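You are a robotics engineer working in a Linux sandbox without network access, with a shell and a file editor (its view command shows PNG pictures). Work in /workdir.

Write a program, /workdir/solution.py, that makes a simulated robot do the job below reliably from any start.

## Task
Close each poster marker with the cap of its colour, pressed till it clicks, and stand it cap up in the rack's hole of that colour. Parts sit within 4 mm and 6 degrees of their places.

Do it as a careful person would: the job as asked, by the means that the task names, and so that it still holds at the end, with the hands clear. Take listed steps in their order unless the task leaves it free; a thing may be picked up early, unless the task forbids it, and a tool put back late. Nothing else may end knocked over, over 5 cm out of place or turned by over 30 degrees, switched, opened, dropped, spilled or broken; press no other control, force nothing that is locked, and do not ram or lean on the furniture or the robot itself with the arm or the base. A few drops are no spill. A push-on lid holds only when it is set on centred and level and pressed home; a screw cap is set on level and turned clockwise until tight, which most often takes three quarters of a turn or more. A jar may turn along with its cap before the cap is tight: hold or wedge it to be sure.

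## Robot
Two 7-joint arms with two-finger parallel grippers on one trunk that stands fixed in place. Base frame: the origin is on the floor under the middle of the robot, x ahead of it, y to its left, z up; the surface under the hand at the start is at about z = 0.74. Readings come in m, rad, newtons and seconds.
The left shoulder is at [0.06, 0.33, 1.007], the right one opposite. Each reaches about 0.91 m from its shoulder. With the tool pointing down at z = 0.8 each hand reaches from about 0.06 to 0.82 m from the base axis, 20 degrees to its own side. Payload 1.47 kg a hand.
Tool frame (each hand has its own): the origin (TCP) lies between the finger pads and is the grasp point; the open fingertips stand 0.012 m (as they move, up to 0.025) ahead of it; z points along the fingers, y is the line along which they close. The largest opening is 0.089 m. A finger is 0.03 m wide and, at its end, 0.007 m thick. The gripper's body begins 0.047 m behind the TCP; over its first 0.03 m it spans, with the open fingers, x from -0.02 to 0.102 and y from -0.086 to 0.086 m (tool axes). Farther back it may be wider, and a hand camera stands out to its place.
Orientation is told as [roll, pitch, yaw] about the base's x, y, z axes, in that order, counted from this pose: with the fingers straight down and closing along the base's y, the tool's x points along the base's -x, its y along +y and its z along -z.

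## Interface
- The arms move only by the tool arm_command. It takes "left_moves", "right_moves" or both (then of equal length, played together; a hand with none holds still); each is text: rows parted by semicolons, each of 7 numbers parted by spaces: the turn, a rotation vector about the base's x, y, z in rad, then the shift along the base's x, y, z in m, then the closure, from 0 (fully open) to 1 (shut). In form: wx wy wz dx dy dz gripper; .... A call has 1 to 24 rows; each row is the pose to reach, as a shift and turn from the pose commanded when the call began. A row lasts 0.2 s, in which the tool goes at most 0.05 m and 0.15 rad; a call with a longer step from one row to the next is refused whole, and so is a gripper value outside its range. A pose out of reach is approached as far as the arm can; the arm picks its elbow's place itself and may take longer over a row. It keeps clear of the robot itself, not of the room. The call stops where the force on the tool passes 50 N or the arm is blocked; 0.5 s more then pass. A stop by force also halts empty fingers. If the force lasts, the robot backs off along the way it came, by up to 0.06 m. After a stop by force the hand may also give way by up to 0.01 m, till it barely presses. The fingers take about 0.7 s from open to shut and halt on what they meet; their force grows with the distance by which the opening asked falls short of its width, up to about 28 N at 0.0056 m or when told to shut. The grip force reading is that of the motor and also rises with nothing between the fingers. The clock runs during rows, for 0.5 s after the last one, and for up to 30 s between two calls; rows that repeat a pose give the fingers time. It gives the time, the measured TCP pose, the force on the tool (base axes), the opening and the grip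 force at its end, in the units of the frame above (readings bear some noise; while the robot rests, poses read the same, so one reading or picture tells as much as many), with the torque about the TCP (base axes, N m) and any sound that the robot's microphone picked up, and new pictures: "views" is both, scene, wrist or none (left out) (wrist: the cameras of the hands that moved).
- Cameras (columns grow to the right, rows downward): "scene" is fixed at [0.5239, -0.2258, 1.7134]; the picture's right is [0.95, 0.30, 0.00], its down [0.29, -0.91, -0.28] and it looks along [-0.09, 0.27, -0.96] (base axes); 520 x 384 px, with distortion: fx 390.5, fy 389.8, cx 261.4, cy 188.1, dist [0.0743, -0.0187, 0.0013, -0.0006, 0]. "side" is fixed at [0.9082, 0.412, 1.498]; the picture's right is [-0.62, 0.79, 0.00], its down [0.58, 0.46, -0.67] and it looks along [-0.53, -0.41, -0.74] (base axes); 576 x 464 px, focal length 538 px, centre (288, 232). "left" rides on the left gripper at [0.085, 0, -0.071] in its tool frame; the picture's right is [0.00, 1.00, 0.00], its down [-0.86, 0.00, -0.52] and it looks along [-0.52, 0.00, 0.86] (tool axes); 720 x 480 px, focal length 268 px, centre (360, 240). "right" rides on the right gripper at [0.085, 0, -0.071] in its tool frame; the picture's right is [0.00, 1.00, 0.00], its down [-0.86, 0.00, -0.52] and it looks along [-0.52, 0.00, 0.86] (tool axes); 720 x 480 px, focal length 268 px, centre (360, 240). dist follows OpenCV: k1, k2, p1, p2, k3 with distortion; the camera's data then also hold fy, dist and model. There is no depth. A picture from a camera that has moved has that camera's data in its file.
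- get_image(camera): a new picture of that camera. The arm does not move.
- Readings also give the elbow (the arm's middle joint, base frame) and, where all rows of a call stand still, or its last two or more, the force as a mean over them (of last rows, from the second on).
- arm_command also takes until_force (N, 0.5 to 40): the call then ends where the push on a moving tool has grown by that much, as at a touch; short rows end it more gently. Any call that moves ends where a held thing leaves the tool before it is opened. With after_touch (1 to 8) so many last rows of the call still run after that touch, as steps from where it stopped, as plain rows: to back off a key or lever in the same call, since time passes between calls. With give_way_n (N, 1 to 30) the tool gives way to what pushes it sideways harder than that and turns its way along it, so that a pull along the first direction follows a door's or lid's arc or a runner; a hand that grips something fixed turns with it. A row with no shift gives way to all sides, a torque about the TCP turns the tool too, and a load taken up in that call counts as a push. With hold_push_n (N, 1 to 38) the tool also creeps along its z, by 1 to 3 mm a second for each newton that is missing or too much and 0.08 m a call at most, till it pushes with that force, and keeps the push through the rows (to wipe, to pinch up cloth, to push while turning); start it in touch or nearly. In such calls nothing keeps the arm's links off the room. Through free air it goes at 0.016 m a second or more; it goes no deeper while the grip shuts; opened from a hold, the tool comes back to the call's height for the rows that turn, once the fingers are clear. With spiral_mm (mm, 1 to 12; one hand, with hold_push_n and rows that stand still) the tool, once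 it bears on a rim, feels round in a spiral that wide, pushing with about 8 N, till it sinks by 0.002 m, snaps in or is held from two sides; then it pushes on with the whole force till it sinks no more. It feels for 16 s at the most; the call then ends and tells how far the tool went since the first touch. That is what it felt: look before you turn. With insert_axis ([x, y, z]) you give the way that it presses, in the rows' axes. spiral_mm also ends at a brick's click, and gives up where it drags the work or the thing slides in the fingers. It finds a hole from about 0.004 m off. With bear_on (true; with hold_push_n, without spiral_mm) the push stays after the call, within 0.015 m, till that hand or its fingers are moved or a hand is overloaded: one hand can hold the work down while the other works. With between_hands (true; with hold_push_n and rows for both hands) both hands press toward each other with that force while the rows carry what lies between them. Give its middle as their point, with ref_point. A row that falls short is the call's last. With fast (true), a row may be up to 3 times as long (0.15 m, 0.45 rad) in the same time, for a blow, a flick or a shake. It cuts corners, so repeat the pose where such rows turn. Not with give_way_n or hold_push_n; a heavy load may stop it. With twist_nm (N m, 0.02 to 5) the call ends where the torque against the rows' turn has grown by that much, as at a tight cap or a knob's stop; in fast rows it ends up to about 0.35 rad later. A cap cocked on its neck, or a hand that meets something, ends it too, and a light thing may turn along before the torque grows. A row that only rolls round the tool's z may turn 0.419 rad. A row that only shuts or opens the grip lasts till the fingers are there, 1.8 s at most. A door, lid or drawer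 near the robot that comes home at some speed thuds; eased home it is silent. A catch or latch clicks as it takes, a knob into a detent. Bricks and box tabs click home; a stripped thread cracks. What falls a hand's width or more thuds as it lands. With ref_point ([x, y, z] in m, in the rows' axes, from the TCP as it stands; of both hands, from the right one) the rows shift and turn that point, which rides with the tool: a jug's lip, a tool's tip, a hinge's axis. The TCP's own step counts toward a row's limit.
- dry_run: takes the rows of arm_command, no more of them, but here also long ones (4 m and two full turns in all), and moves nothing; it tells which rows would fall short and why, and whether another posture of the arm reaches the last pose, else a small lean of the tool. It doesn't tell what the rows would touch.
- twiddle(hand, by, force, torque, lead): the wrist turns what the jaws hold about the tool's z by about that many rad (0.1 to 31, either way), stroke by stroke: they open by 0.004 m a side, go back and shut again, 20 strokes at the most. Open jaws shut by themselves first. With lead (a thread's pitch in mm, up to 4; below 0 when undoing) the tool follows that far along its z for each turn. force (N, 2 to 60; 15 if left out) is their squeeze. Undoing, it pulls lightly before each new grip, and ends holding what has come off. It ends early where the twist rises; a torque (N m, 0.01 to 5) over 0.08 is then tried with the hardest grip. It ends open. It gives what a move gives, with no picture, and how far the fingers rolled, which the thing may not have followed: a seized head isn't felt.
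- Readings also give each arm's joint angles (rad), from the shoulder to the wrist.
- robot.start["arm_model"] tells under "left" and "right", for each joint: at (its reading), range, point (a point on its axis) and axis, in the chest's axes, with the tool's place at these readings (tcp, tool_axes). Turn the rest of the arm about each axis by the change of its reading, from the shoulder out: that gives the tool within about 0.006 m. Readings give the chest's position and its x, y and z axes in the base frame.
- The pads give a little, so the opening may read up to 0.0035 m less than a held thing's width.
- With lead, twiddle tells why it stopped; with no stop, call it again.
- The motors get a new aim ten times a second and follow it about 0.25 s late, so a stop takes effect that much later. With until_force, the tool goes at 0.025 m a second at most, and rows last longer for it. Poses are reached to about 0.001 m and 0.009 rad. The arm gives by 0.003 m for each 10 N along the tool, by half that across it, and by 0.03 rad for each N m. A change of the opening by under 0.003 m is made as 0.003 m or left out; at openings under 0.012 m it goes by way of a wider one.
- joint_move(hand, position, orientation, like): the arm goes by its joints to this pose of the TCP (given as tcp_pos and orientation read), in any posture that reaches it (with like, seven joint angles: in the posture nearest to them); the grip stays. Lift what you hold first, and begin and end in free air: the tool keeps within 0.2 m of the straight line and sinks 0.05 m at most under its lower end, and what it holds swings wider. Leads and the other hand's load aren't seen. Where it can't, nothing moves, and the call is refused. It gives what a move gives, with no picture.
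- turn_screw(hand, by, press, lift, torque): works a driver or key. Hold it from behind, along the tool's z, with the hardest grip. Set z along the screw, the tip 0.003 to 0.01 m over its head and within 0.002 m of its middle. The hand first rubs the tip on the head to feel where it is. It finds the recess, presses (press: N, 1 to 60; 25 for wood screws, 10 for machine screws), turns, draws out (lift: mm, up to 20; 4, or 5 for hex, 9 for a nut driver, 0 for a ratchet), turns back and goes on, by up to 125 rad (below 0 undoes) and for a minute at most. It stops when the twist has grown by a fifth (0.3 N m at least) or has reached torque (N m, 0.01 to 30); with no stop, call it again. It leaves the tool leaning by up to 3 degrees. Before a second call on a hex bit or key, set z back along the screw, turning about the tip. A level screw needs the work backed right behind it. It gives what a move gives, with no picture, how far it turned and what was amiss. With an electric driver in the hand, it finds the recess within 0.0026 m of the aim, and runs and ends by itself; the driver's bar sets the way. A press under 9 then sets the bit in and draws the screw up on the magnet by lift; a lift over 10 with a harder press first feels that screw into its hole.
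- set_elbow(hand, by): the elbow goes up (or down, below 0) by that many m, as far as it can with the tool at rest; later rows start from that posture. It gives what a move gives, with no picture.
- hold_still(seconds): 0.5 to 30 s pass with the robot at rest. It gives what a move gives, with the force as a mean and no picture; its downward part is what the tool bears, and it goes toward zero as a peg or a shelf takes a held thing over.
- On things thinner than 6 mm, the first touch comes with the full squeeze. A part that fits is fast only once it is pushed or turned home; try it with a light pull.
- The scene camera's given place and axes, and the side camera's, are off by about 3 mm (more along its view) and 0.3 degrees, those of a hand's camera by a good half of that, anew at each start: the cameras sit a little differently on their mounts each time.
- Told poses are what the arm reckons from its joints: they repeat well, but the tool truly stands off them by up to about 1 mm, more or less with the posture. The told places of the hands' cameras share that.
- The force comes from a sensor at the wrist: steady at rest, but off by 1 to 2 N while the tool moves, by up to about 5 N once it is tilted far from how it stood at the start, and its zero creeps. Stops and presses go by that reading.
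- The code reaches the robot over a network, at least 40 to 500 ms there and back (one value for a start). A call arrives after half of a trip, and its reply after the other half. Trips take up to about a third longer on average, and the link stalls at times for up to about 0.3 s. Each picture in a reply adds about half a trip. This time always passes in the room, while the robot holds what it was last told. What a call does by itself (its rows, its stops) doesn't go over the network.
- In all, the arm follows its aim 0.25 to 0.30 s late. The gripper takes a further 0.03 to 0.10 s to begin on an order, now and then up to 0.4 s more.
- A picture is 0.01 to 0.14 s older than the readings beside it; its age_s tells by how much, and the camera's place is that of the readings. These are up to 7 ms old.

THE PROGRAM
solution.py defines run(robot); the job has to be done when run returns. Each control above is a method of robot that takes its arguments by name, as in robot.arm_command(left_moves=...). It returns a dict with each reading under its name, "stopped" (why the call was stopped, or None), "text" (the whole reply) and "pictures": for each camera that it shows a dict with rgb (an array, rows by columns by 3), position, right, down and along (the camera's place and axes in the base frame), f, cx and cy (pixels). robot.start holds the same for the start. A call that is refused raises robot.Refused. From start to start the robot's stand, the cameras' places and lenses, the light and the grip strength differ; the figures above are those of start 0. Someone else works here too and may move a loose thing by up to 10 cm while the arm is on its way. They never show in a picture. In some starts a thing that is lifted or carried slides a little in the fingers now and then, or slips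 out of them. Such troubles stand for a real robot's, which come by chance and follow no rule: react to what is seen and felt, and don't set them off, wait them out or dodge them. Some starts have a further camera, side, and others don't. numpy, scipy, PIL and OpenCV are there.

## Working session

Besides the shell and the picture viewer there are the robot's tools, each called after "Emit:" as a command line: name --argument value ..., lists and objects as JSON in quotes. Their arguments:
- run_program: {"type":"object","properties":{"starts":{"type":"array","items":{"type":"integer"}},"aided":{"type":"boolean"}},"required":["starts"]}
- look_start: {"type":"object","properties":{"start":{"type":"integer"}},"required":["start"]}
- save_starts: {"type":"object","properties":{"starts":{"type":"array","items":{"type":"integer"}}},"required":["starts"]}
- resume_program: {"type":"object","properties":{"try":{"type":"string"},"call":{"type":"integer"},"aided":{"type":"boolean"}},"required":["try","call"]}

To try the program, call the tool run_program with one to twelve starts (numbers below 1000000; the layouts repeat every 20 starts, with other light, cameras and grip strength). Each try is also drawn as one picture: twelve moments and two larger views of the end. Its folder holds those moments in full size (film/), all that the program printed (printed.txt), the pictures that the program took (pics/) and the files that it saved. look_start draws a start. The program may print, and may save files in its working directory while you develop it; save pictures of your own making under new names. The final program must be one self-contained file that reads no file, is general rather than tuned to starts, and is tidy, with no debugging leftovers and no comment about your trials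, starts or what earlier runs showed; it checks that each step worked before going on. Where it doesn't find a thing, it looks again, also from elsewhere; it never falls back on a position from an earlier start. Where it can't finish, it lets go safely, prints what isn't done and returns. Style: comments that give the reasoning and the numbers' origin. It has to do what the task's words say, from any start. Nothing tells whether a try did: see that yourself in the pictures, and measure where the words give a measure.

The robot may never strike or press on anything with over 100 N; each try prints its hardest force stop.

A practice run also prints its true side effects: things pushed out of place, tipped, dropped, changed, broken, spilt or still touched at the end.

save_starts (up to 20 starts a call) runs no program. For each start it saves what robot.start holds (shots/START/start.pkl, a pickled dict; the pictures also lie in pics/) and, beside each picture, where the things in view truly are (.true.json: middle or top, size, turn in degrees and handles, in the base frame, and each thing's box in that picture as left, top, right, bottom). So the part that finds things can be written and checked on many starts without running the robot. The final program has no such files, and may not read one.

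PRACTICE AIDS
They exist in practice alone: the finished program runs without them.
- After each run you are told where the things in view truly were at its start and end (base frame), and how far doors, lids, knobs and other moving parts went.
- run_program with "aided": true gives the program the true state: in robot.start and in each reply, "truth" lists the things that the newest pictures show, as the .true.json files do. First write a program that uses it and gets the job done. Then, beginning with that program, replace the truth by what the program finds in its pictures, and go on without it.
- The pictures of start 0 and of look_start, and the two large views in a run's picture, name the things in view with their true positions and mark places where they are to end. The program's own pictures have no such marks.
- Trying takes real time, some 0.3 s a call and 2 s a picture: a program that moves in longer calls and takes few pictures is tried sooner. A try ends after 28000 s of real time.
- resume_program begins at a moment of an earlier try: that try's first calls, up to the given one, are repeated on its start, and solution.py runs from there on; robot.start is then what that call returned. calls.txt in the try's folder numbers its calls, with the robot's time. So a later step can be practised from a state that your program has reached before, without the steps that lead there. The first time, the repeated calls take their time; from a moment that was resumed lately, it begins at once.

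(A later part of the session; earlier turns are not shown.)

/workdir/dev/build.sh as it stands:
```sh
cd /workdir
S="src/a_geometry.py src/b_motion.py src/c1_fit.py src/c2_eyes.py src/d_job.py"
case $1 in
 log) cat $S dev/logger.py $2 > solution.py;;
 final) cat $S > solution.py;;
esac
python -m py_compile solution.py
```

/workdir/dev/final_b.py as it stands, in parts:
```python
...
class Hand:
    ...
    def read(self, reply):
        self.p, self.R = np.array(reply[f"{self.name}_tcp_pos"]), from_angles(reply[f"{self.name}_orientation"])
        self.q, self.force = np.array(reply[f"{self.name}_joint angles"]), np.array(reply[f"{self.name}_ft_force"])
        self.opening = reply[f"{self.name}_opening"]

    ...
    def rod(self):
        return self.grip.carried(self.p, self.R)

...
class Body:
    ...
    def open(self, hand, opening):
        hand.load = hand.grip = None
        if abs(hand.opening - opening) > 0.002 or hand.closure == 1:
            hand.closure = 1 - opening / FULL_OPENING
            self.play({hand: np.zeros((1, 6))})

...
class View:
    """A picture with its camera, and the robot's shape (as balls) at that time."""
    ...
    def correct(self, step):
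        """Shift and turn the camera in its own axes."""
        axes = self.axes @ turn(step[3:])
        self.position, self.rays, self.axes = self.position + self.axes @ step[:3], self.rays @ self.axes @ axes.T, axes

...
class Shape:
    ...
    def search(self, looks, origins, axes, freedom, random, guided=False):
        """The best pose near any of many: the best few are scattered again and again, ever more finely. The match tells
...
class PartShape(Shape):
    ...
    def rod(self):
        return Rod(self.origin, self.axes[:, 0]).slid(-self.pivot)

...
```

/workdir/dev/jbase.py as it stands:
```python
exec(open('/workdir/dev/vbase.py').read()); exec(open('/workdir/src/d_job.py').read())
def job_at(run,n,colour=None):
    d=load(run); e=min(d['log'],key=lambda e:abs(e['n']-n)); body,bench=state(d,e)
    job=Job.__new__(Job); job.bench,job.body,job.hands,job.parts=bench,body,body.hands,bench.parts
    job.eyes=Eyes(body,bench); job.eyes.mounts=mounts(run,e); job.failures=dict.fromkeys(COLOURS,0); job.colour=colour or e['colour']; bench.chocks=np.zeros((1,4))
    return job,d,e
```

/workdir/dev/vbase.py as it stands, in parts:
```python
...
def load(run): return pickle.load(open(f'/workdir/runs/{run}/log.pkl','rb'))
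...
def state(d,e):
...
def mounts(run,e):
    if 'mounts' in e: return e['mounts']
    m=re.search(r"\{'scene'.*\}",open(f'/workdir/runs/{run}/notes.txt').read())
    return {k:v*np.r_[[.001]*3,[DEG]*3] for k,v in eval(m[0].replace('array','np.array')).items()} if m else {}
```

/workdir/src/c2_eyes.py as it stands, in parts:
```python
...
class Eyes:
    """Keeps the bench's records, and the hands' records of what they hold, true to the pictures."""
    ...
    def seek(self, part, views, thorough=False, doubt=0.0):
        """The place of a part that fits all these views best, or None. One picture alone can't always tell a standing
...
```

```bash
cd /workdir && cat dev/vbase.py; cat > /tmp/t.py <<'EOF'
exec(open('/workdir/dev/jbase.py').read())
job,d,e=job_at('027_start252',760)
print(e['n'],{k:v[0] for k,v in e['parts'].items() if k[0]=='purple'})
views=[]
for x in d['log']:
    if 741<x['n']<=760:
        b,_=state(d,x); v=View(x['camera'],dict(x['pic'],rgb=cv2.imdecode(x['png'],1)),b.hands); v.correct(job.eyes.mounts.get(x['camera'],np.zeros(6))); views.append(v)
cap=job.parts['purple','cap']; cap.rod=None
r=job.eyes.seek(cap,views,True); print(len(views),r and (r.base,r.axis))
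Eyes.may_be_at=lambda *a:True
r=job.eyes.seek(cap,views,True); print('without',r and (r.base,r.axis))
EOF
python3 /tmp/t.py
```

```text
"""offline access to logged pictures"""
import pickle,glob,time,sys,os
exec(''.join(open('/workdir/src/'+f).read() for f in ('a_geometry.py','b_motion.py','c1_fit.py')))
if os.path.exists('/workdir/src/c2_eyes.py'): exec(open('/workdir/src/c2_eyes.py').read())
np.set_printoptions(precision=2,suppress=True,linewidth=200)
def load(run): return pickle.load(open(f'/workdir/runs/{run}/log.pkl','rb'))
class FakeRobot:
    class Refused(Exception): pass
    def __init__(s,start): s.start=start
def state(d,e):
    bench=Bench(); body=Body(FakeRobot(d['start']),bench)
    for h in body.hands: h.read(e['reading'])
    if 'parts' in e:
        bench.parts.clear()
        for k,(rod,racked) in e['parts'].items():
            p=bench.parts[k]=Part(*k); p.rod=Rod(*rod) if rod else None; p.racked=racked; p.fast=k[1]=='closed'
        bench.rack=e['rack']; bench.floor=e['floor']
        if bench.rack: bench.middle=bench.rack[0]+[-0.11,0,-0.046]; bench.order=['black','purple','blue','green','yellow','orange','red']
        for h in body.hands:
            if h.name in e['held']: c,k,g=e['held'][h.name]; h.load=bench.parts[c,k]; h.grip=Rod(*g)
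    return body,bench
def picture(e): return dict(e['pic'],rgb=cv2.imdecode(e['png'],1))
def robot_balls(body): return np.vstack([h.whole(h.q,h.shape(loaded=False))[0,-6:] for h in body.hands]+[placed(hand_balls(h.opening),h.p,h.R) for h in body.hands])
def view_of(body,e): return View(e['camera'],picture(e),body.hands)
def true_centre(e,part): return np.array(e['truth'][part.colour+' poster marker'+(' cap' if part.kind=='cap' else '')]['centre'])
def centre(part,rod): return rod.at(CAP_L/2 if part.kind=='cap' else 0.064)
def draw(view,items,k=2,cover=None):
    im=cv2.resize(np.clip(view.rgb,0,255).astype(np.uint8),None,fx=k,fy=k,interpolation=cv2.INTER_CUBIC)
    if cover is not None:
        m=cv2.resize((cover<8).astype(np.uint8),im.shape[1::-1],interpolation=0); cs,_=cv2.findContours(m,cv2.RETR_LIST,1); cv2.drawContours(im,cs,-1,(255,0,255),1)
    for px,w in items:
        for p,a in zip(px,w):
            if np.abs(p).max()<3000: cv2.circle(im,tuple(int(round(v)) for v in (p+.5)*k-.5),1,(255,int(255*min(1,a*1.5)),0) if a>0 else (0,255,255),-1)
    return im
_sight=Eyes.sight
def _sight2(self,shape,view,reach):
    r=_sight(self,shape,view,reach); self.__dict__.setdefault('scores',[]).append(r[0].score); self.__dict__.setdefault('sightings',[]).append(r[1]); return r
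Eyes.sight=_sight2
import re
def mounts(run,e):
    if 'mounts' in e: return e['mounts']
    m=re.search(r"\{'scene'.*\}",open(f'/workdir/runs/{run}/notes.txt').read())
    return {k:v*np.r_[[.001]*3,[DEG]*3] for k,v in eval(m[0].replace('array','np.array')).items()} if m else {}
760 {('purple', 'marker'): (array([ 0.59, -0.08,  0.76]), array([-0.98,  0.18,  0.  ])), ('purple', 'cap'): (array([ 0.58, -0.08,  0.76]), array([-0.97,  0.22, -0.  ]))}
4 None
without (array([ 0.58, -0.08,  0.76]), array([-0.97,  0.23, -0.  ]))
```

```bash
cd /workdir && sh dev/build.sh log && awk 'length>120' src/*.py | head
```

```text
(no output)
```

Emit:
run_program --starts '[24,35,36,141,555,1161]' --aided true

```text
start 24: the program ran to its end; ended at 1307 s after 876 calls; force stops 0; side effects: poster red on the floor; picture: runs/028_start24/film.png
truly, at the start (base frame, m): red poster marker middle [0.544, -0.319, 0.757], turned 90.0 degrees; orange poster marker middle [0.544, 0.156, 0.757], turned 90.0 degrees; yellow poster marker middle [0.544, -0.219, 0.757], turned 90.0 degrees; green poster marker middle [0.544, 0.248, 0.757], turned 90.0 degrees; blue poster marker middle [0.544, 0.11, 0.757], turned 90.0 degrees; purple poster marker middle [0.526, -0.269, 0.757], turned 90.0 degrees; black poster marker middle [0.526, 0.202, 0.757], turned 90.0 degrees; red poster marker cap middle [0.49, -0.014, 0.766], turned 90.0 degrees; orange poster marker cap middle [0.545, -0.122, 0.766], turned 90.0 degrees; yellow poster marker cap middle [0.545, 0.022, 0.766], turned 90.0 degrees; green poster marker cap middle [0.49, -0.086, 0.766], turned 90.0 degrees; blue poster marker cap middle [0.49, -0.158, 0.766], turned 90.0 degrees; purple poster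 marker cap middle [0.49, 0.058, 0.766], turned 90.0 degrees; black poster marker cap middle [0.545, -0.05, 0.766], turned 90.0 degrees; marker work board middle [0.59, -0.05, 0.746], turned -90.0 degrees; marker rack middle [0.678, -0.05, 0.772], turned -90.0 degrees
truly, at the end (base frame, m): red poster marker middle [0.424, -0.101, 0.008], turned 148.0 degrees; orange poster marker middle [0.684, 0.026, 0.825], turned -8.0 degrees; yellow poster marker middle [0.685, -0.012, 0.825], turned -7.0 degrees; green poster marker middle [0.685, -0.05, 0.825], turned 174.0 degrees; blue poster marker middle [0.684, -0.088, 0.825], turned 104.0 degrees; purple poster marker middle [0.684, -0.126, 0.825], turned 179.0 degrees; black poster marker middle [0.684, -0.164, 0.825], turned -137.0 degrees; red poster marker cap middle [0.559, -0.002, 0.766], turned 20.0 degrees; orange poster marker cap middle [0.684, 0.026, 0.882], turned 105.0 degrees; yellow poster marker cap middle [0.685, -0.012, 0.882], turned 61.0 degrees; green poster marker cap middle [0.685, -0.05, 0.882], turned 95.0 degrees; blue poster marker cap middle [0.684, -0.088, 0.882], turned 84.0 degrees; purple poster marker cap middle [0.684, -0.126, 0.882], turned -72.0 degrees; black poster marker cap middle [0.684, -0.164, 0.882], turned 94.0 degrees
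Setback: the red marker slipped out of the fingers.
Setback: the red marker can't be found.
Setback: the red marker can't be found.
Setback: the red marker can't be found.
Setback: the red marker can't be found.
Setback: the red marker can't be found.
Setback: the red marker can't be found.
Setback: the red marker can't be found.
Setback: the red marker can't be found.
Setback: the red marker can't be found.
Setback: the red marker can't be found.
Setback: the red marker can't be found.
Not done: red.

start 35: the program ran to its end; ended at 832 s after 501 calls; force stops 0; side effects: none; picture: runs/028_start35/film.png
truly, at the start (base frame, m): red poster marker middle [0.544, -0.319, 0.757], turned 90.0 degrees; orange poster marker middle [0.544, 0.156, 0.757], turned 90.0 degrees; yellow poster marker middle [0.544, -0.219, 0.757], turned 90.0 degrees; green poster marker middle [0.544, 0.248, 0.757], turned 90.0 degrees; blue poster marker middle [0.544, 0.11, 0.757], turned 90.0 degrees; purple poster marker middle [0.526, -0.269, 0.757], turned 90.0 degrees; black poster marker middle [0.526, 0.202, 0.757], turned 90.0 degrees; red poster marker cap middle [0.49, -0.014, 0.766], turned 90.0 degrees; orange poster marker cap middle [0.545, -0.122, 0.766], turned 90.0 degrees; yellow poster marker cap middle [0.545, 0.022, 0.766], turned 90.0 degrees; green poster marker cap middle [0.49, -0.086, 0.766], turned 90.0 degrees; blue poster marker cap middle [0.49, -0.158, 0.766], turned 90.0 degrees; purple poster marker cap middle [0.49, 0.058, 0.766], turned 90.0 degrees; black poster marker cap middle [0.545, -0.05, 0.766], turned 90.0 degrees; marker work board middle [0.59, -0.05, 0.746], turned -90.0 degrees; marker rack middle [0.678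, -0.05, 0.772], turned -90.0 degrees
truly, at the end (base frame, m): red poster marker middle [0.685, 0.064, 0.825], turned 171.0 degrees; orange poster marker middle [0.685, 0.027, 0.825], turned -7.0 degrees; yellow poster marker middle [0.685, -0.011, 0.825], turned 175.0 degrees; green poster marker middle [0.685, -0.05, 0.825], turned 172.0 degrees; blue poster marker middle [0.685, -0.088, 0.825], turned -20.0 degrees; purple poster marker middle [0.685, -0.126, 0.825], turned -168.0 degrees; black poster marker middle [0.685, -0.163, 0.825], turned -129.0 degrees; red poster marker cap middle [0.685, 0.064, 0.882], turned 90.0 degrees; orange poster marker cap middle [0.685, 0.027, 0.882], turned 105.0 degrees; yellow poster marker cap middle [0.685, -0.011, 0.882], turned 61.0 degrees; green poster marker cap middle [0.685, -0.05, 0.882], turned -160.0 degrees; blue poster marker cap middle [0.685, -0.088, 0.882], turned 95.0 degrees; purple poster marker cap middle [0.685, -0.126, 0.882], turned -105.0 degrees; black poster marker cap middle [0.685, -0.163, 0.882], turned 29.0 degrees
All markers are closed and stand in the rack.

start 36: the program ran to its end; ended at 868 s after 535 calls; force stops 0; side effects: none; picture: runs/028_start36/film.png
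truly, at the start (base frame, m): red poster marker middle [0.544, -0.219, 0.757], turned 90.0 degrees; orange poster marker middle [0.544, 0.256, 0.757], turned 90.0 degrees; yellow poster marker middle [0.544, -0.119, 0.757], turned 90.0 degrees; green poster marker middle [0.544, 0.348, 0.757], turned 90.0 degrees; blue poster marker middle [0.544, 0.21, 0.757], turned 90.0 degrees; purple poster marker middle [0.526, -0.169, 0.757], turned 90.0 degrees; black poster marker middle [0.526, 0.302, 0.757], turned 90.0 degrees; red poster marker cap middle [0.49, 0.086, 0.766], turned 90.0 degrees; orange poster marker cap middle [0.545, -0.022, 0.766], turned 90.0 degrees; yellow poster marker cap middle [0.545, 0.122, 0.766], turned 90.0 degrees; green poster marker cap middle [0.49, 0.014, 0.766], turned 90.0 degrees; blue poster marker cap middle [0.49, -0.058, 0.766], turned 90.0 degrees; purple poster marker cap middle [0.49, 0.158, 0.766], turned 90.0 degrees; black poster marker cap middle [0.545, 0.05, 0.766], turned 90.0 degrees; marker work board middle [0.59, 0.05, 0.746], turned -90.0 degrees; marker rack middle [0.678, 0.05, 0.772], turned -90.0 degrees
truly, at the end (base frame, m): red poster marker middle [0.684, 0.166, 0.825], turned -139.0 degrees; orange poster marker middle [0.685, 0.127, 0.825], turned -11.0 degrees; yellow poster marker middle [0.685, 0.089, 0.825], turned 2.0 degrees; green poster marker middle [0.685, 0.051, 0.825], turned 172.0 degrees; blue poster marker middle [0.684, 0.013, 0.825], turned 176.0 degrees; purple poster marker middle [0.685, -0.025, 0.825], turned 6.0 degrees; black poster marker middle [0.685, -0.063, 0.825], turned 144.0 degrees; red poster marker cap middle [0.684, 0.166, 0.882], turned 124.0 degrees; orange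 poster marker cap middle [0.685, 0.127, 0.882], turned 138.0 degrees; yellow poster marker cap middle [0.685, 0.089, 0.882], turned 84.0 degrees; green poster marker cap middle [0.685, 0.051, 0.882], turned -91.0 degrees; blue poster marker cap middle [0.684, 0.013, 0.882], turned -135.0 degrees; purple poster marker cap middle [0.685, -0.025, 0.882], turned 75.0 degrees; black poster marker cap middle [0.685, -0.063, 0.882], turned 59.0 degrees
Setback: the black marker slipped out of the fingers.
All markers are closed and stand in the rack.

start 141: the program ran to its end; ended at 909 s after 634 calls; force stops 0; side effects: none; picture: runs/028_start141/film.png
truly, at the start (base frame, m): red poster marker middle [0.644, -0.369, 0.757], turned 90.0 degrees; orange poster marker middle [0.644, 0.106, 0.757], turned 90.0 degrees; yellow poster marker middle [0.644, -0.269, 0.757], turned 90.0 degrees; green poster marker middle [0.644, 0.198, 0.757], turned 90.0 degrees; blue poster marker middle [0.644, 0.06, 0.757], turned 90.0 degrees; purple poster marker middle [0.626, -0.319, 0.757], turned 90.0 degrees; black poster marker middle [0.626, 0.152, 0.757], turned 90.0 degrees; red poster marker cap middle [0.59, -0.064, 0.766], turned 90.0 degrees; orange poster marker cap middle [0.645, -0.172, 0.766], turned 90.0 degrees; yellow poster marker cap middle [0.645, -0.028, 0.766], turned 90.0 degrees; green poster marker cap middle [0.59, -0.136, 0.766], turned 90.0 degrees; blue poster marker cap middle [0.59, -0.208, 0.766], turned 90.0 degrees; purple poster marker cap middle [0.59, 0.008, 0.766], turned 90.0 degrees; black poster marker cap middle [0.645, -0.1, 0.766], turned 90.0 degrees; marker work board middle [0.69, -0.1, 0.746],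 turned -90.0 degrees
truly, at the end (base frame, m): red poster marker middle [0.784, 0.014, 0.825], turned -4.0 degrees; orange poster marker middle [0.784, -0.024, 0.825], turned 44.0 degrees; yellow poster marker middle [0.784, -0.062, 0.825], turned 169.0 degrees; green poster marker middle [0.784, -0.101, 0.825], turned 159.0 degrees; blue poster marker middle [0.784, -0.138, 0.825], turned -142.0 degrees; purple poster marker middle [0.784, -0.177, 0.825], turned 1.0 degrees; black poster marker middle [0.784, -0.214, 0.825], turned -177.0 degrees; red poster marker cap middle [0.784, 0.014, 0.882], turned 46.0 degrees; orange poster marker cap middle [0.784, -0.024, 0.882], turned 6.0 degrees; yellow poster marker cap middle [0.784, -0.062, 0.882], turned 135.0 degrees; green poster marker cap middle [0.784, -0.101, 0.882], turned 125.0 degrees; blue poster marker cap middle [0.784, -0.138, 0.882], turned -10.0 degrees; purple poster marker cap middle [0.784, -0.177, 0.882], turned -116.0 degrees; black poster marker cap middle [0.784, -0.214, 0.882], turned 50.0 degrees
Setback: the yellow marker slipped out of the fingers.
Setback: the purple marker slipped out of the fingers.
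All markers are closed and stand in the rack.

start 555: the program ran to its end; ended at 694 s after 523 calls; force stops 0; side effects: none; picture: runs/028_start555/film.png
truly, at the start (base frame, m): red poster marker middle [0.544, -0.319, 0.757], turned 90.0 degrees; orange poster marker middle [0.544, 0.156, 0.757], turned 90.0 degrees; yellow poster marker middle [0.544, -0.219, 0.757], turned 90.0 degrees; green poster marker middle [0.544, 0.248, 0.757], turned 90.0 degrees; blue poster marker middle [0.544, 0.11, 0.757], turned 90.0 degrees; purple poster marker middle [0.526, -0.269, 0.757], turned 90.0 degrees; black poster marker middle [0.526, 0.202, 0.757], turned 90.0 degrees; red poster marker cap middle [0.49, -0.014, 0.766], turned 90.0 degrees; orange poster marker cap middle [0.545, -0.122, 0.766], turned 90.0 degrees; yellow poster marker cap middle [0.545, 0.022, 0.766], turned 90.0 degrees; green poster marker cap middle [0.49, -0.086, 0.766], turned 90.0 degrees; blue poster marker cap middle [0.49, -0.158, 0.766], turned 90.0 degrees; purple poster marker cap middle [0.49, 0.058, 0.766], turned 90.0 degrees; black poster marker cap middle [0.545, -0.05, 0.766], turned 90.0 degrees; marker work board middle [0.59, -0.05, 0.746], turned -90.0 degrees; marker rack middle [0.678, -0.05, 0.772], turned -90.0 degrees
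truly, at the end (base frame, m): red poster marker middle [0.684, 0.064, 0.825], turned 2.0 degrees; orange poster marker middle [0.684, 0.026, 0.825], turned 173.0 degrees; yellow poster marker middle [0.684, -0.011, 0.825], turned 6.0 degrees; green poster marker middle [0.684, -0.05, 0.825], turned 173.0 degrees; blue poster marker middle [0.684, -0.088, 0.825], turned 161.0 degrees; purple poster marker middle [0.684, -0.126, 0.825], turned -179.0 degrees; black poster marker middle [0.684, -0.163, 0.825], turned -99.0 degrees; red poster marker cap middle [0.684, 0.064, 0.882], turned -35.0 degrees; orange poster marker cap middle [0.684, 0.026, 0.882], turned -135.0 degrees; yellow poster marker cap middle [0.684, -0.011, 0.882], turned 71.0 degrees; green poster marker cap middle [0.684, -0.05, 0.882], turned -164.0 degrees; blue poster marker cap middle [0.684, -0.088, 0.882], turned -129.0 degrees; purple poster marker cap middle [0.684, -0.126, 0.882], turned -55.0 degrees; black poster marker cap middle [0.684, -0.163, 0.882], turned 56.0 degrees
All markers are closed and stand in the rack.

start 1161: the program ran to its end; ended at 846 s after 586 calls; force stops 0; side effects: none; picture: runs/028_start1161/film.png
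truly, at the start (base frame, m): red poster marker middle [0.644, -0.369, 0.757], turned 90.0 degrees; orange poster marker middle [0.644, 0.106, 0.757], turned 90.0 degrees; yellow poster marker middle [0.644, -0.269, 0.757], turned 90.0 degrees; green poster marker middle [0.644, 0.198, 0.757], turned 90.0 degrees; blue poster marker middle [0.644, 0.06, 0.757], turned 90.0 degrees; purple poster marker middle [0.626, -0.319, 0.757], turned 90.0 degrees; black poster marker middle [0.626, 0.152, 0.757], turned 90.0 degrees; red poster marker cap middle [0.59, -0.064, 0.766], turned 90.0 degrees; orange poster marker cap middle [0.645, -0.172, 0.766], turned 90.0 degrees; yellow poster marker cap middle [0.645, -0.028, 0.766], turned 90.0 degrees; green poster marker cap middle [0.59, -0.136, 0.766], turned 90.0 degrees; blue poster marker cap middle [0.59, -0.208, 0.766], turned 90.0 degrees; purple poster marker cap middle [0.59, 0.008, 0.766], turned 90.0 degrees; black poster marker cap middle [0.645, -0.1, 0.766], turned 90.0 degrees; marker work board middle [0.69, -0.1, 0.746], turned -90.0 degrees
truly, at the end (base frame, m): red poster marker middle [0.784, 0.014, 0.825], turned 175.0 degrees; orange poster marker middle [0.784, -0.023, 0.825], turned 34.0 degrees; yellow poster marker middle [0.784, -0.062, 0.825], turned 173.0 degrees; green poster marker middle [0.785, -0.099, 0.825], turned 161.0 degrees; blue poster marker middle [0.785, -0.137, 0.825], turned -21.0 degrees; purple poster marker middle [0.784, -0.175, 0.825], turned -1.0 degrees; black poster marker middle [0.784, -0.213, 0.825], turned -178.0 degrees; red poster marker cap middle [0.784, 0.014, 0.882], turned 63.0 degrees; orange poster marker cap middle [0.784, -0.023, 0.882],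 turned -5.0 degrees; yellow poster marker cap middle [0.784, -0.062, 0.882], turned 134.0 degrees; green poster marker cap middle [0.785, -0.099, 0.882], turned 109.0 degrees; blue poster marker cap middle [0.785, -0.137, 0.882], turned 108.0 degrees; purple poster marker cap middle [0.784, -0.175, 0.882], turned -116.0 degrees; black poster marker cap middle [0.784, -0.213, 0.882], turned 35.0 degrees
All markers are closed and stand in the rack.
```

```bash
cd /workdir; for r in 028_start24 028_start36 028_start141; do echo == $r; grep -E "TROUBLE|SHORT|REFUSED|MOVED|END" runs/$r/notes.txt | cut -c1-170 | head -5; done; n=$(grep -m1 "TROUBLE" runs/028_start24/notes.txt | sed 's/.*#\([0-9]*\) .*/\1/'); awk -v a=$((n-16)) -v b=$((n+1)) '{n=substr($2,2)+0} n>=a&&n<=b' runs/028_start24/notes.txt | cut -c1-220; awk -v a=$((n-8)) -v b=$((n+1)) '$1>=a&&$1<=b' runs/028_start24/calls.txt; cat dev/logger.py | grep -n "def take"
```

```text
== 028_start24
 372.6 #260 TROUBLE the red marker slipped out of the fingers
 448.6 #305 TROUBLE the red marker can't be found
 504.1 #339 TROUBLE the red marker can't be found
 568.7 #380 TROUBLE the red marker can't be found
 909.9 #624 TROUBLE the red marker can't be found
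== 028_start36
 450.7 #272    MOVED orange poster marker cap [0.545, -0.021, 0.766] -> [0.546, -0.031, 0.766] 93.0 0
 450.7 #272 TROUBLE the black marker slipped out of the fingers
 867.9 #535 END cpu 55 {'red': 0, 'orange': 0, 'yellow': 0, 'green': 0, 'blue': 0, 'purple': 0, 'black': 1}
== 028_start141
 280.9 #193 TROUBLE the yellow marker slipped out of the fingers
 671.1 #470 TROUBLE the purple marker slipped out of the fingers
 909.4 #634 END cpu 66 {'red': 0, 'orange': 0, 'yellow': 1, 'green': 0, 'blue': 0, 'purple': 1, 'black': 0}
 347.6 #244         route left False 4
 356.0 #251         <update> red cap err [-0.7 -0.   0.4]  lca 0.86/1.00
 363.6 #255       picked at 17.0 ang 0 open 0.018 q [ 0.719  0.403 -0.049  1.878  0.024  0.857 -0.129]
 363.6 #255   put_cap_on right left
 363.6 #255    bring_together right left
 363.6 #255     stand_by left
 366.2 #256         route right False 4
 372.6 #260     joint_move heard None stopped stopped (right hand): the held thing left the tool; the commanded pose is now the measured one
 372.6 #260 TROUBLE the red marker slipped out of the fingers
 372.6 #260  finish red
 374.6 #261     joint_move heard thud stopped None
252 358.0 s arm_command
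253 360.3 s arm_command
254 361.9 s arm_command
255 363.6 s arm_command
256 366.2 s joint_move
257 367.4 s joint_move
258 369.2 s joint_move
259 370.9 s joint_move
260 372.6 s joint_move
261 374.6 s joint_move
11:    def take(s,rep,name,kw):
```

View /workdir/runs/028_start24/film.png

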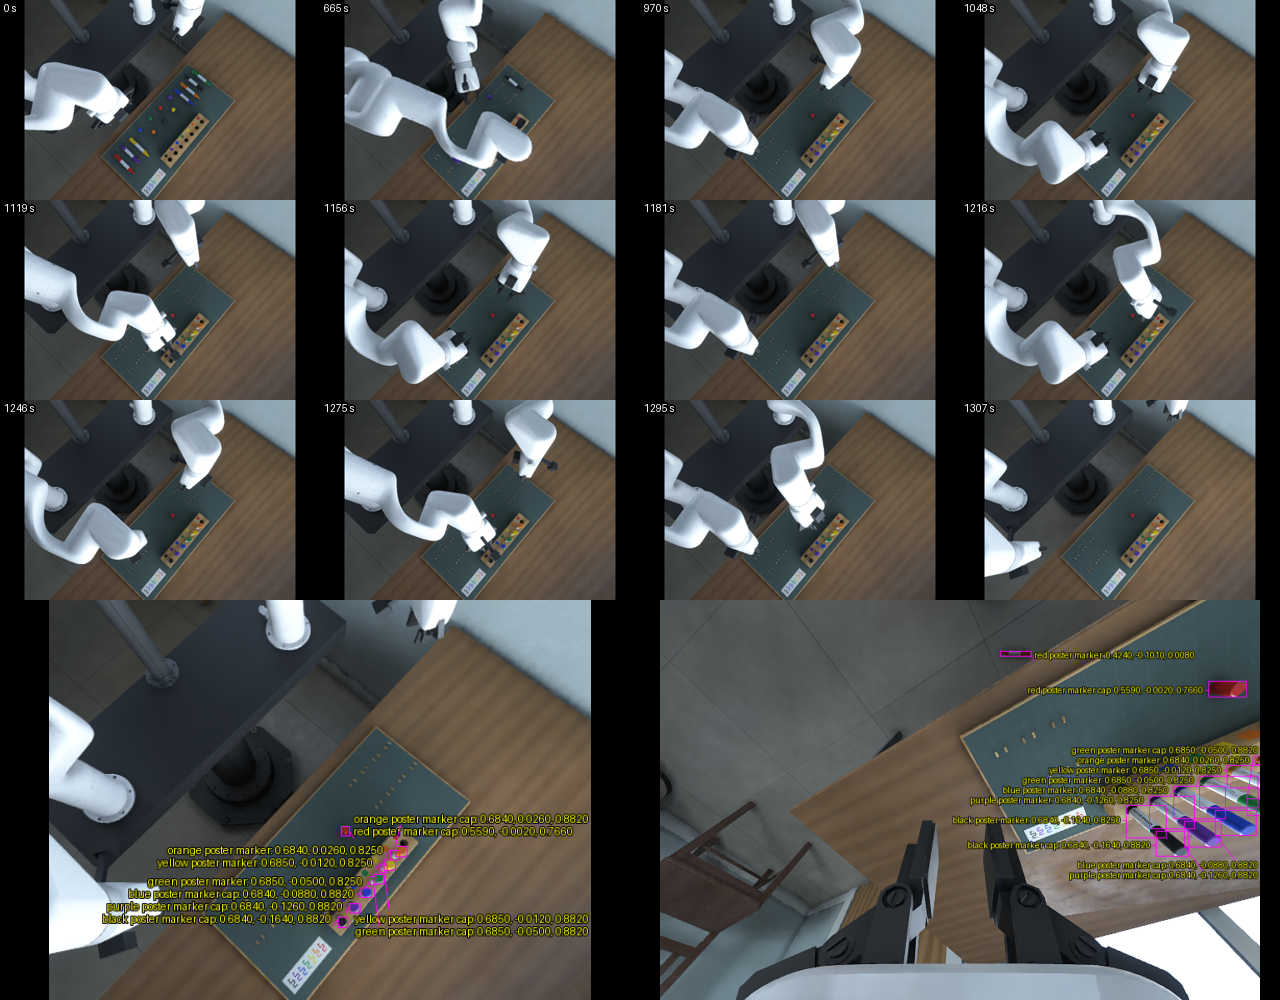

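```bash
cd /workdir && cat > /tmp/q.py <<'EOF'
import pickle,numpy as np,cv2
np.set_printoptions(precision=3,suppress=True,linewidth=200)
L=pickle.load(open('runs/028_start24/log.pkl','rb'))['log']
for e in L:
    if 250<=e['n']<=268:
        t=e['truth'].get('red poster marker'); r=e['reading']
        print(e['n'],e['camera'],e['tag'],t['centre'],r['right_tcp_pos'],r['right_orientation'],e['parts'].get(('red','marker')))
EOF
python3 /tmp/q.py; grep -m1 -A1 "PLACE red marker" runs/028_start24/notes.txt | cut -c1-250; grep -h "together" runs/028_*/notes.txt | grep -v bring | sed 's/.*together \[//; s/\].*//' | python3 -c "
import sys,numpy as np
a=np.array([[float(x) for x in l.split()] for l in sys.stdin]); print(len(a)); print(np.sort(a[:,0]).round(3))"
```

```text
251 left finish/pick [0.544, -0.32, 0.816] [0.5342, -0.3202, 0.8361] [0.0, 0.002, 3.142] (None, False)
266 right finish/find/examine [0.424, -0.101, 0.008] [0.4537, -0.0722, 0.9806] [-0.002, -0.433, 0.962] ((array([ 0.482, -0.057,  0.753]), array([0.144, 0.586, 0.797])), False)
 391.1 #270           PLACE red marker (array([ 0.482, -0.057,  0.753]), array([0.144, 0.586, 0.797])) -> None 
 428.5 #293    stand_by right
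60
[0.469 0.472 0.472 0.482 0.483 0.483 0.483 0.484 0.497 0.497 0.501 0.502
 0.503 0.506 0.506 0.514 0.516 0.518 0.518 0.52  0.528 0.535 0.544 0.546
 0.546 0.558 0.56  0.567 0.578 0.589 0.589 0.59  0.59  0.6   0.603 0.608
 0.609 0.616 0.617 0.617 0.617 0.619 0.619 0.619 0.62  0.624 0.624 0.639
 0.639 0.642 0.643 0.645 0.646 0.649 0.649 0.653 0.654 0.654 0.677 0.678]
```

```bash
cd /workdir && cat > /tmp/q.py <<'EOF'
import pickle,glob,re,os,numpy as np
np.set_printoptions(precision=3,suppress=True,linewidth=200)
for f in sorted(glob.glob('runs/*/notes.txt')):
    txt=open(f).read(); hits=re.findall(r'#(\d+) TROUBLE the (\w+) (cap|marker|closed marker) slipped',txt)
    if not hits or not os.path.exists(f.replace('notes.txt','log.pkl')): continue
    try: L=pickle.load(open(f.replace('notes.txt','log.pkl'),'rb'))['log']
    except Exception as e: continue
    for n,c,k in hits:
        n=int(n); kind='closed' if k.startswith('closed') else k
        after=[e for e in L if e['n']>=n and 'parts' in e][:4]
        if not after: continue
        e=after[0]; rod=e['parts'].get((c,kind),(None,))[0]
        if rod is None or not e['rack']: continue
        name=c+' poster marker'+(' cap' if k=='cap' else '')
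        mid=rod[0]+rod[1]*(0.017 if k=='cap' else 0.064); t=np.array(after[-1]['truth'][name]['centre'])
        print(f.split('/')[1],n,kind,'d0 %.0f'%((mid[0]-e['rack'][0][0]+0.25)*1e3),'rise %.2f'%abs(rod[1][2]),'travel',np.round((t-mid)[:2]*1e3),'z',t[2])
EOF
python3 /tmp/q.py; cat dev/fake.py
```

```text
017_start24 54 closed d0 53 rise 0.28 travel [ 44. -13.] z 0.757
020_start35 45 cap d0 129 rise 0.96 travel [-12. -27.] z 0.758
020_start35 171 cap d0 131 rise 0.96 travel [-21.  68.] z 0.912
020_start35 262 marker d0 109 rise 0.00 travel [   1. -364.] z 0.81
020_start35 345 marker d0 109 rise 0.00 travel [-1. 27.] z 0.757
020_start35 489 marker d0 87 rise 0.06 travel [-16. -20.] z 0.757
020_start35 553 cap d0 112 rise 0.97 travel [-39.  -7.] z 0.758
020_start35 576 cap d0 99 rise 0.27 travel [-4.  0.] z 0.758
020_start35 769 closed d0 42 rise 0.98 travel [28. -8.] z 0.889
020_start35 856 cap d0 126 rise 0.96 travel [-11.  68.] z 0.918
020_start36 45 cap d0 79 rise 0.96 travel [-23.   8.] z 0.758
020_start36 142 cap d0 82 rise 0.96 travel [ -70. -174.] z 0.923
020_start36 251 cap d0 81 rise 0.96 travel [ -9. -23.] z 0.758
020_start36 348 marker d0 74 rise 0.94 travel [ -42. -113.] z 0.811
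020_start36 421 cap d0 135 rise 0.96 travel [16. 20.] z 0.758
021_start37 103 closed d0 200 rise 1.00 travel [-167.   80.] z 0.877
021_start37 218 closed d0 251 rise 1.00 travel [-1. -2.] z 0.825
021_start37 380 closed d0 200 rise 1.00 travel [-144.   17.] z 0.757
021_start37 716 closed d0 201 rise 1.00 travel [-180.  -65.] z 0.853
021_start38 104 closed d0 200 rise 1.00 travel [-152.   74.] z 0.856
021_start38 373 closed d0 200 rise 1.00 travel [-181.  226.] z 0.894
021_start38 650 closed d0 200 rise 1.00 travel [-170. -141.] z 0.87
027_start252 113 cap d0 55 rise 1.00 travel [-235.   14.] z 0.009
028_start141 193 marker d0 109 rise 0.00 travel [-0. -0.] z 0.817
028_start141 470 marker d0 100 rise 0.27 travel [-20. 303.] z 0.81
028_start24 260 marker d0 58 rise 0.80 travel [-67. -82.] z 0.008
028_start36 272 marker d0 118 rise 0.91 travel [-81.  71.] z 0.81
"""kinematic fake robot: checks the planning logic without the simulator"""
import sys,pickle,os,json,time
os.makedirs('/tmp/fk',exist_ok=True); os.chdir('/tmp/fk')
exec(''.join(open('/workdir/'+f).read() for f in ('src/a_geometry.py','src/b_motion.py','dev/stub.py','src/d_job.py','dev/logger.py')))
n=int(sys.argv[1]); d=pickle.load(open(f'/workdir/shots/{n}/start.pkl','rb'))
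import glob
tr={}
for f in glob.glob(f'/workdir/shots/{n}/**/*.true.json',recursive=True):
    j=json.load(open(f)); j=j if isinstance(j,list) else j.get('things',j)
    for t in j: tr[t['name']]=t
d['truth']=list(tr.values()); d['pictures']={}
class Fake:
    class Refused(Exception): pass
    def __init__(s):
        s.start=d; s.arms={h:Arm(d['arm_model'][h],np.array(d['chest position']),np.array(d['chest axes'])) for h in HANDS}
        s.q={h:np.array(d[h+'_joint angles']) for h in HANDS}; s.o={h:.089 for h in HANDS}; s.t=0
    def rep(s,**k):
        r=dict(time=s.t,stopped=None,text='',**{}); r.update(k)
        for h in HANDS:
            p,R,_,_=s.arms[h].forward(s.q[h][None]); r.update({h+'_tcp_pos':p[0],h+'_orientation':to_angles(R[0]),h+'_joint angles':s.q[h],h+'_ft_force':[0,0,0],h+'_opening':s.o[h]})
        return r
    def joint_move(s,hand,position,orientation,like):
        s.t+=.85+1.2*np.abs(s.q[hand]-like).max(); s.q[hand]=np.array(like); return s.rep()
    def get_image(s,camera): return dict(pictures={camera:dict(rgb=np.zeros((2,2,3),np.uint8))})
    def hold_still(s,seconds): return s.rep()
    def arm_command(s,**k):
        st=None
        for h in HANDS:
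            if h+'_moves' in k:
                rows=np.array([r.split() for r in k[h+'_moves'].split(';')],float); r=rows[-1].copy(); s.t+=.5+.2*len(rows)
                if 'until_force' in k and _S['tag'][-1]=='put_cap_on': r[3:6]*=(1-.006/np.linalg.norm(r[3:6])); st='as much as was asked'
                if 'until_force' in k and _S['tag'][-1]=='bring_together': r[3:6]*=(1-.015/np.linalg.norm(r[3:6])); st='as much as was asked'
                p,R,_,_=s.arms[h].forward(s.q[h][None]); Q,ok=s.arms[h].inverse(p+r[3:6],turn(r[:3])@R,s.q[h][None]); s.q[h]=Q[0]
                if not ok[0]: _P('IK FAIL')
                s.o[h]=.089*(1-r[6]) if r[6]<1 else .017
        return s.rep(stopped=st,heard='snap' if _S['tag'] and _S['tag'][-1]=='press' else None)
Eyes.measure_held=lambda s,v:None
run(Fake())
print(open('notes.txt').read())
```

```bash
cd /workdir && cat > /tmp/q.py <<'EOF'
import glob,re,collections
for f in sorted(glob.glob('runs/028_*/notes.txt')):
    L=[l for l in open(f) if ' route ' not in l]; c=collections.Counter(); last=None; run=0
    for i,l in enumerate(L):
        if 'TROUBLE' in l and "can't be found" in l: break
        m=re.search(r'#\d+ +(\w+)',l)
        if not m: continue
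        if m[1]=='stand_by':
            run+=1; c[ctx,run]+=1
        else: run=0; ctx=m[1]
    print(f.split('/')[1],dict(c))
EOF
python3 /tmp/q.py; cp -r src /tmp/src_before_peril
```

```text
Traceback (most recent call last):
  File "/tmp/q.py", line 9, in <module>
    run+=1; c[ctx,run]+=1
              ^^^
NameError: name 'ctx' is not defined
```

```bash
cd /workdir && sed -i 's/last=None; run=0/ctx=None; run=0/' /tmp/q.py && python3 /tmp/q.py
```

```text
028_start1161 {(None, 1): 1, (None, 2): 1, (None, 3): 1, ('bring_together', 1): 6, ('stand', 1): 4, ('pick', 1): 1, ('check_all', 1): 1, ('check_all', 2): 1, ('check_all', 3): 1}
028_start141 {(None, 1): 1, (None, 2): 1, (None, 3): 1, ('bring_together', 1): 6, ('stand', 1): 4, ('bring_together', 2): 1, ('check_all', 1): 1, ('check_all', 2): 1, ('check_all', 3): 1}
028_start24 {(None, 1): 1, ('bring_together', 1): 4, ('stand', 1): 2, ('stand', 2): 1, ('joint_move', 1): 1, ('joint_move', 2): 1, ('PLACE', 1): 1}
028_start35 {(None, 1): 1, (None, 2): 1, ('bring_together', 1): 5, ('stand', 1): 5, ('stand', 2): 2, ('check_all', 1): 1, ('check_all', 2): 1, ('check_all', 3): 1}
028_start36 {(None, 1): 1, (None, 2): 1, (None, 3): 1, (None, 4): 1, ('bring_together', 1): 6, ('stand', 1): 6, ('stand', 2): 2, ('bring_together', 2): 1, ('finish', 1): 1, ('check_all', 1): 1, ('check_all', 2): 1}
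028_start555 {(None, 1): 1, ('bring_together', 1): 6, ('stand', 1): 4, ('stand', 2): 1, ('check_all', 1): 1, ('check_all', 2): 1, ('check_all', 3): 1}
```

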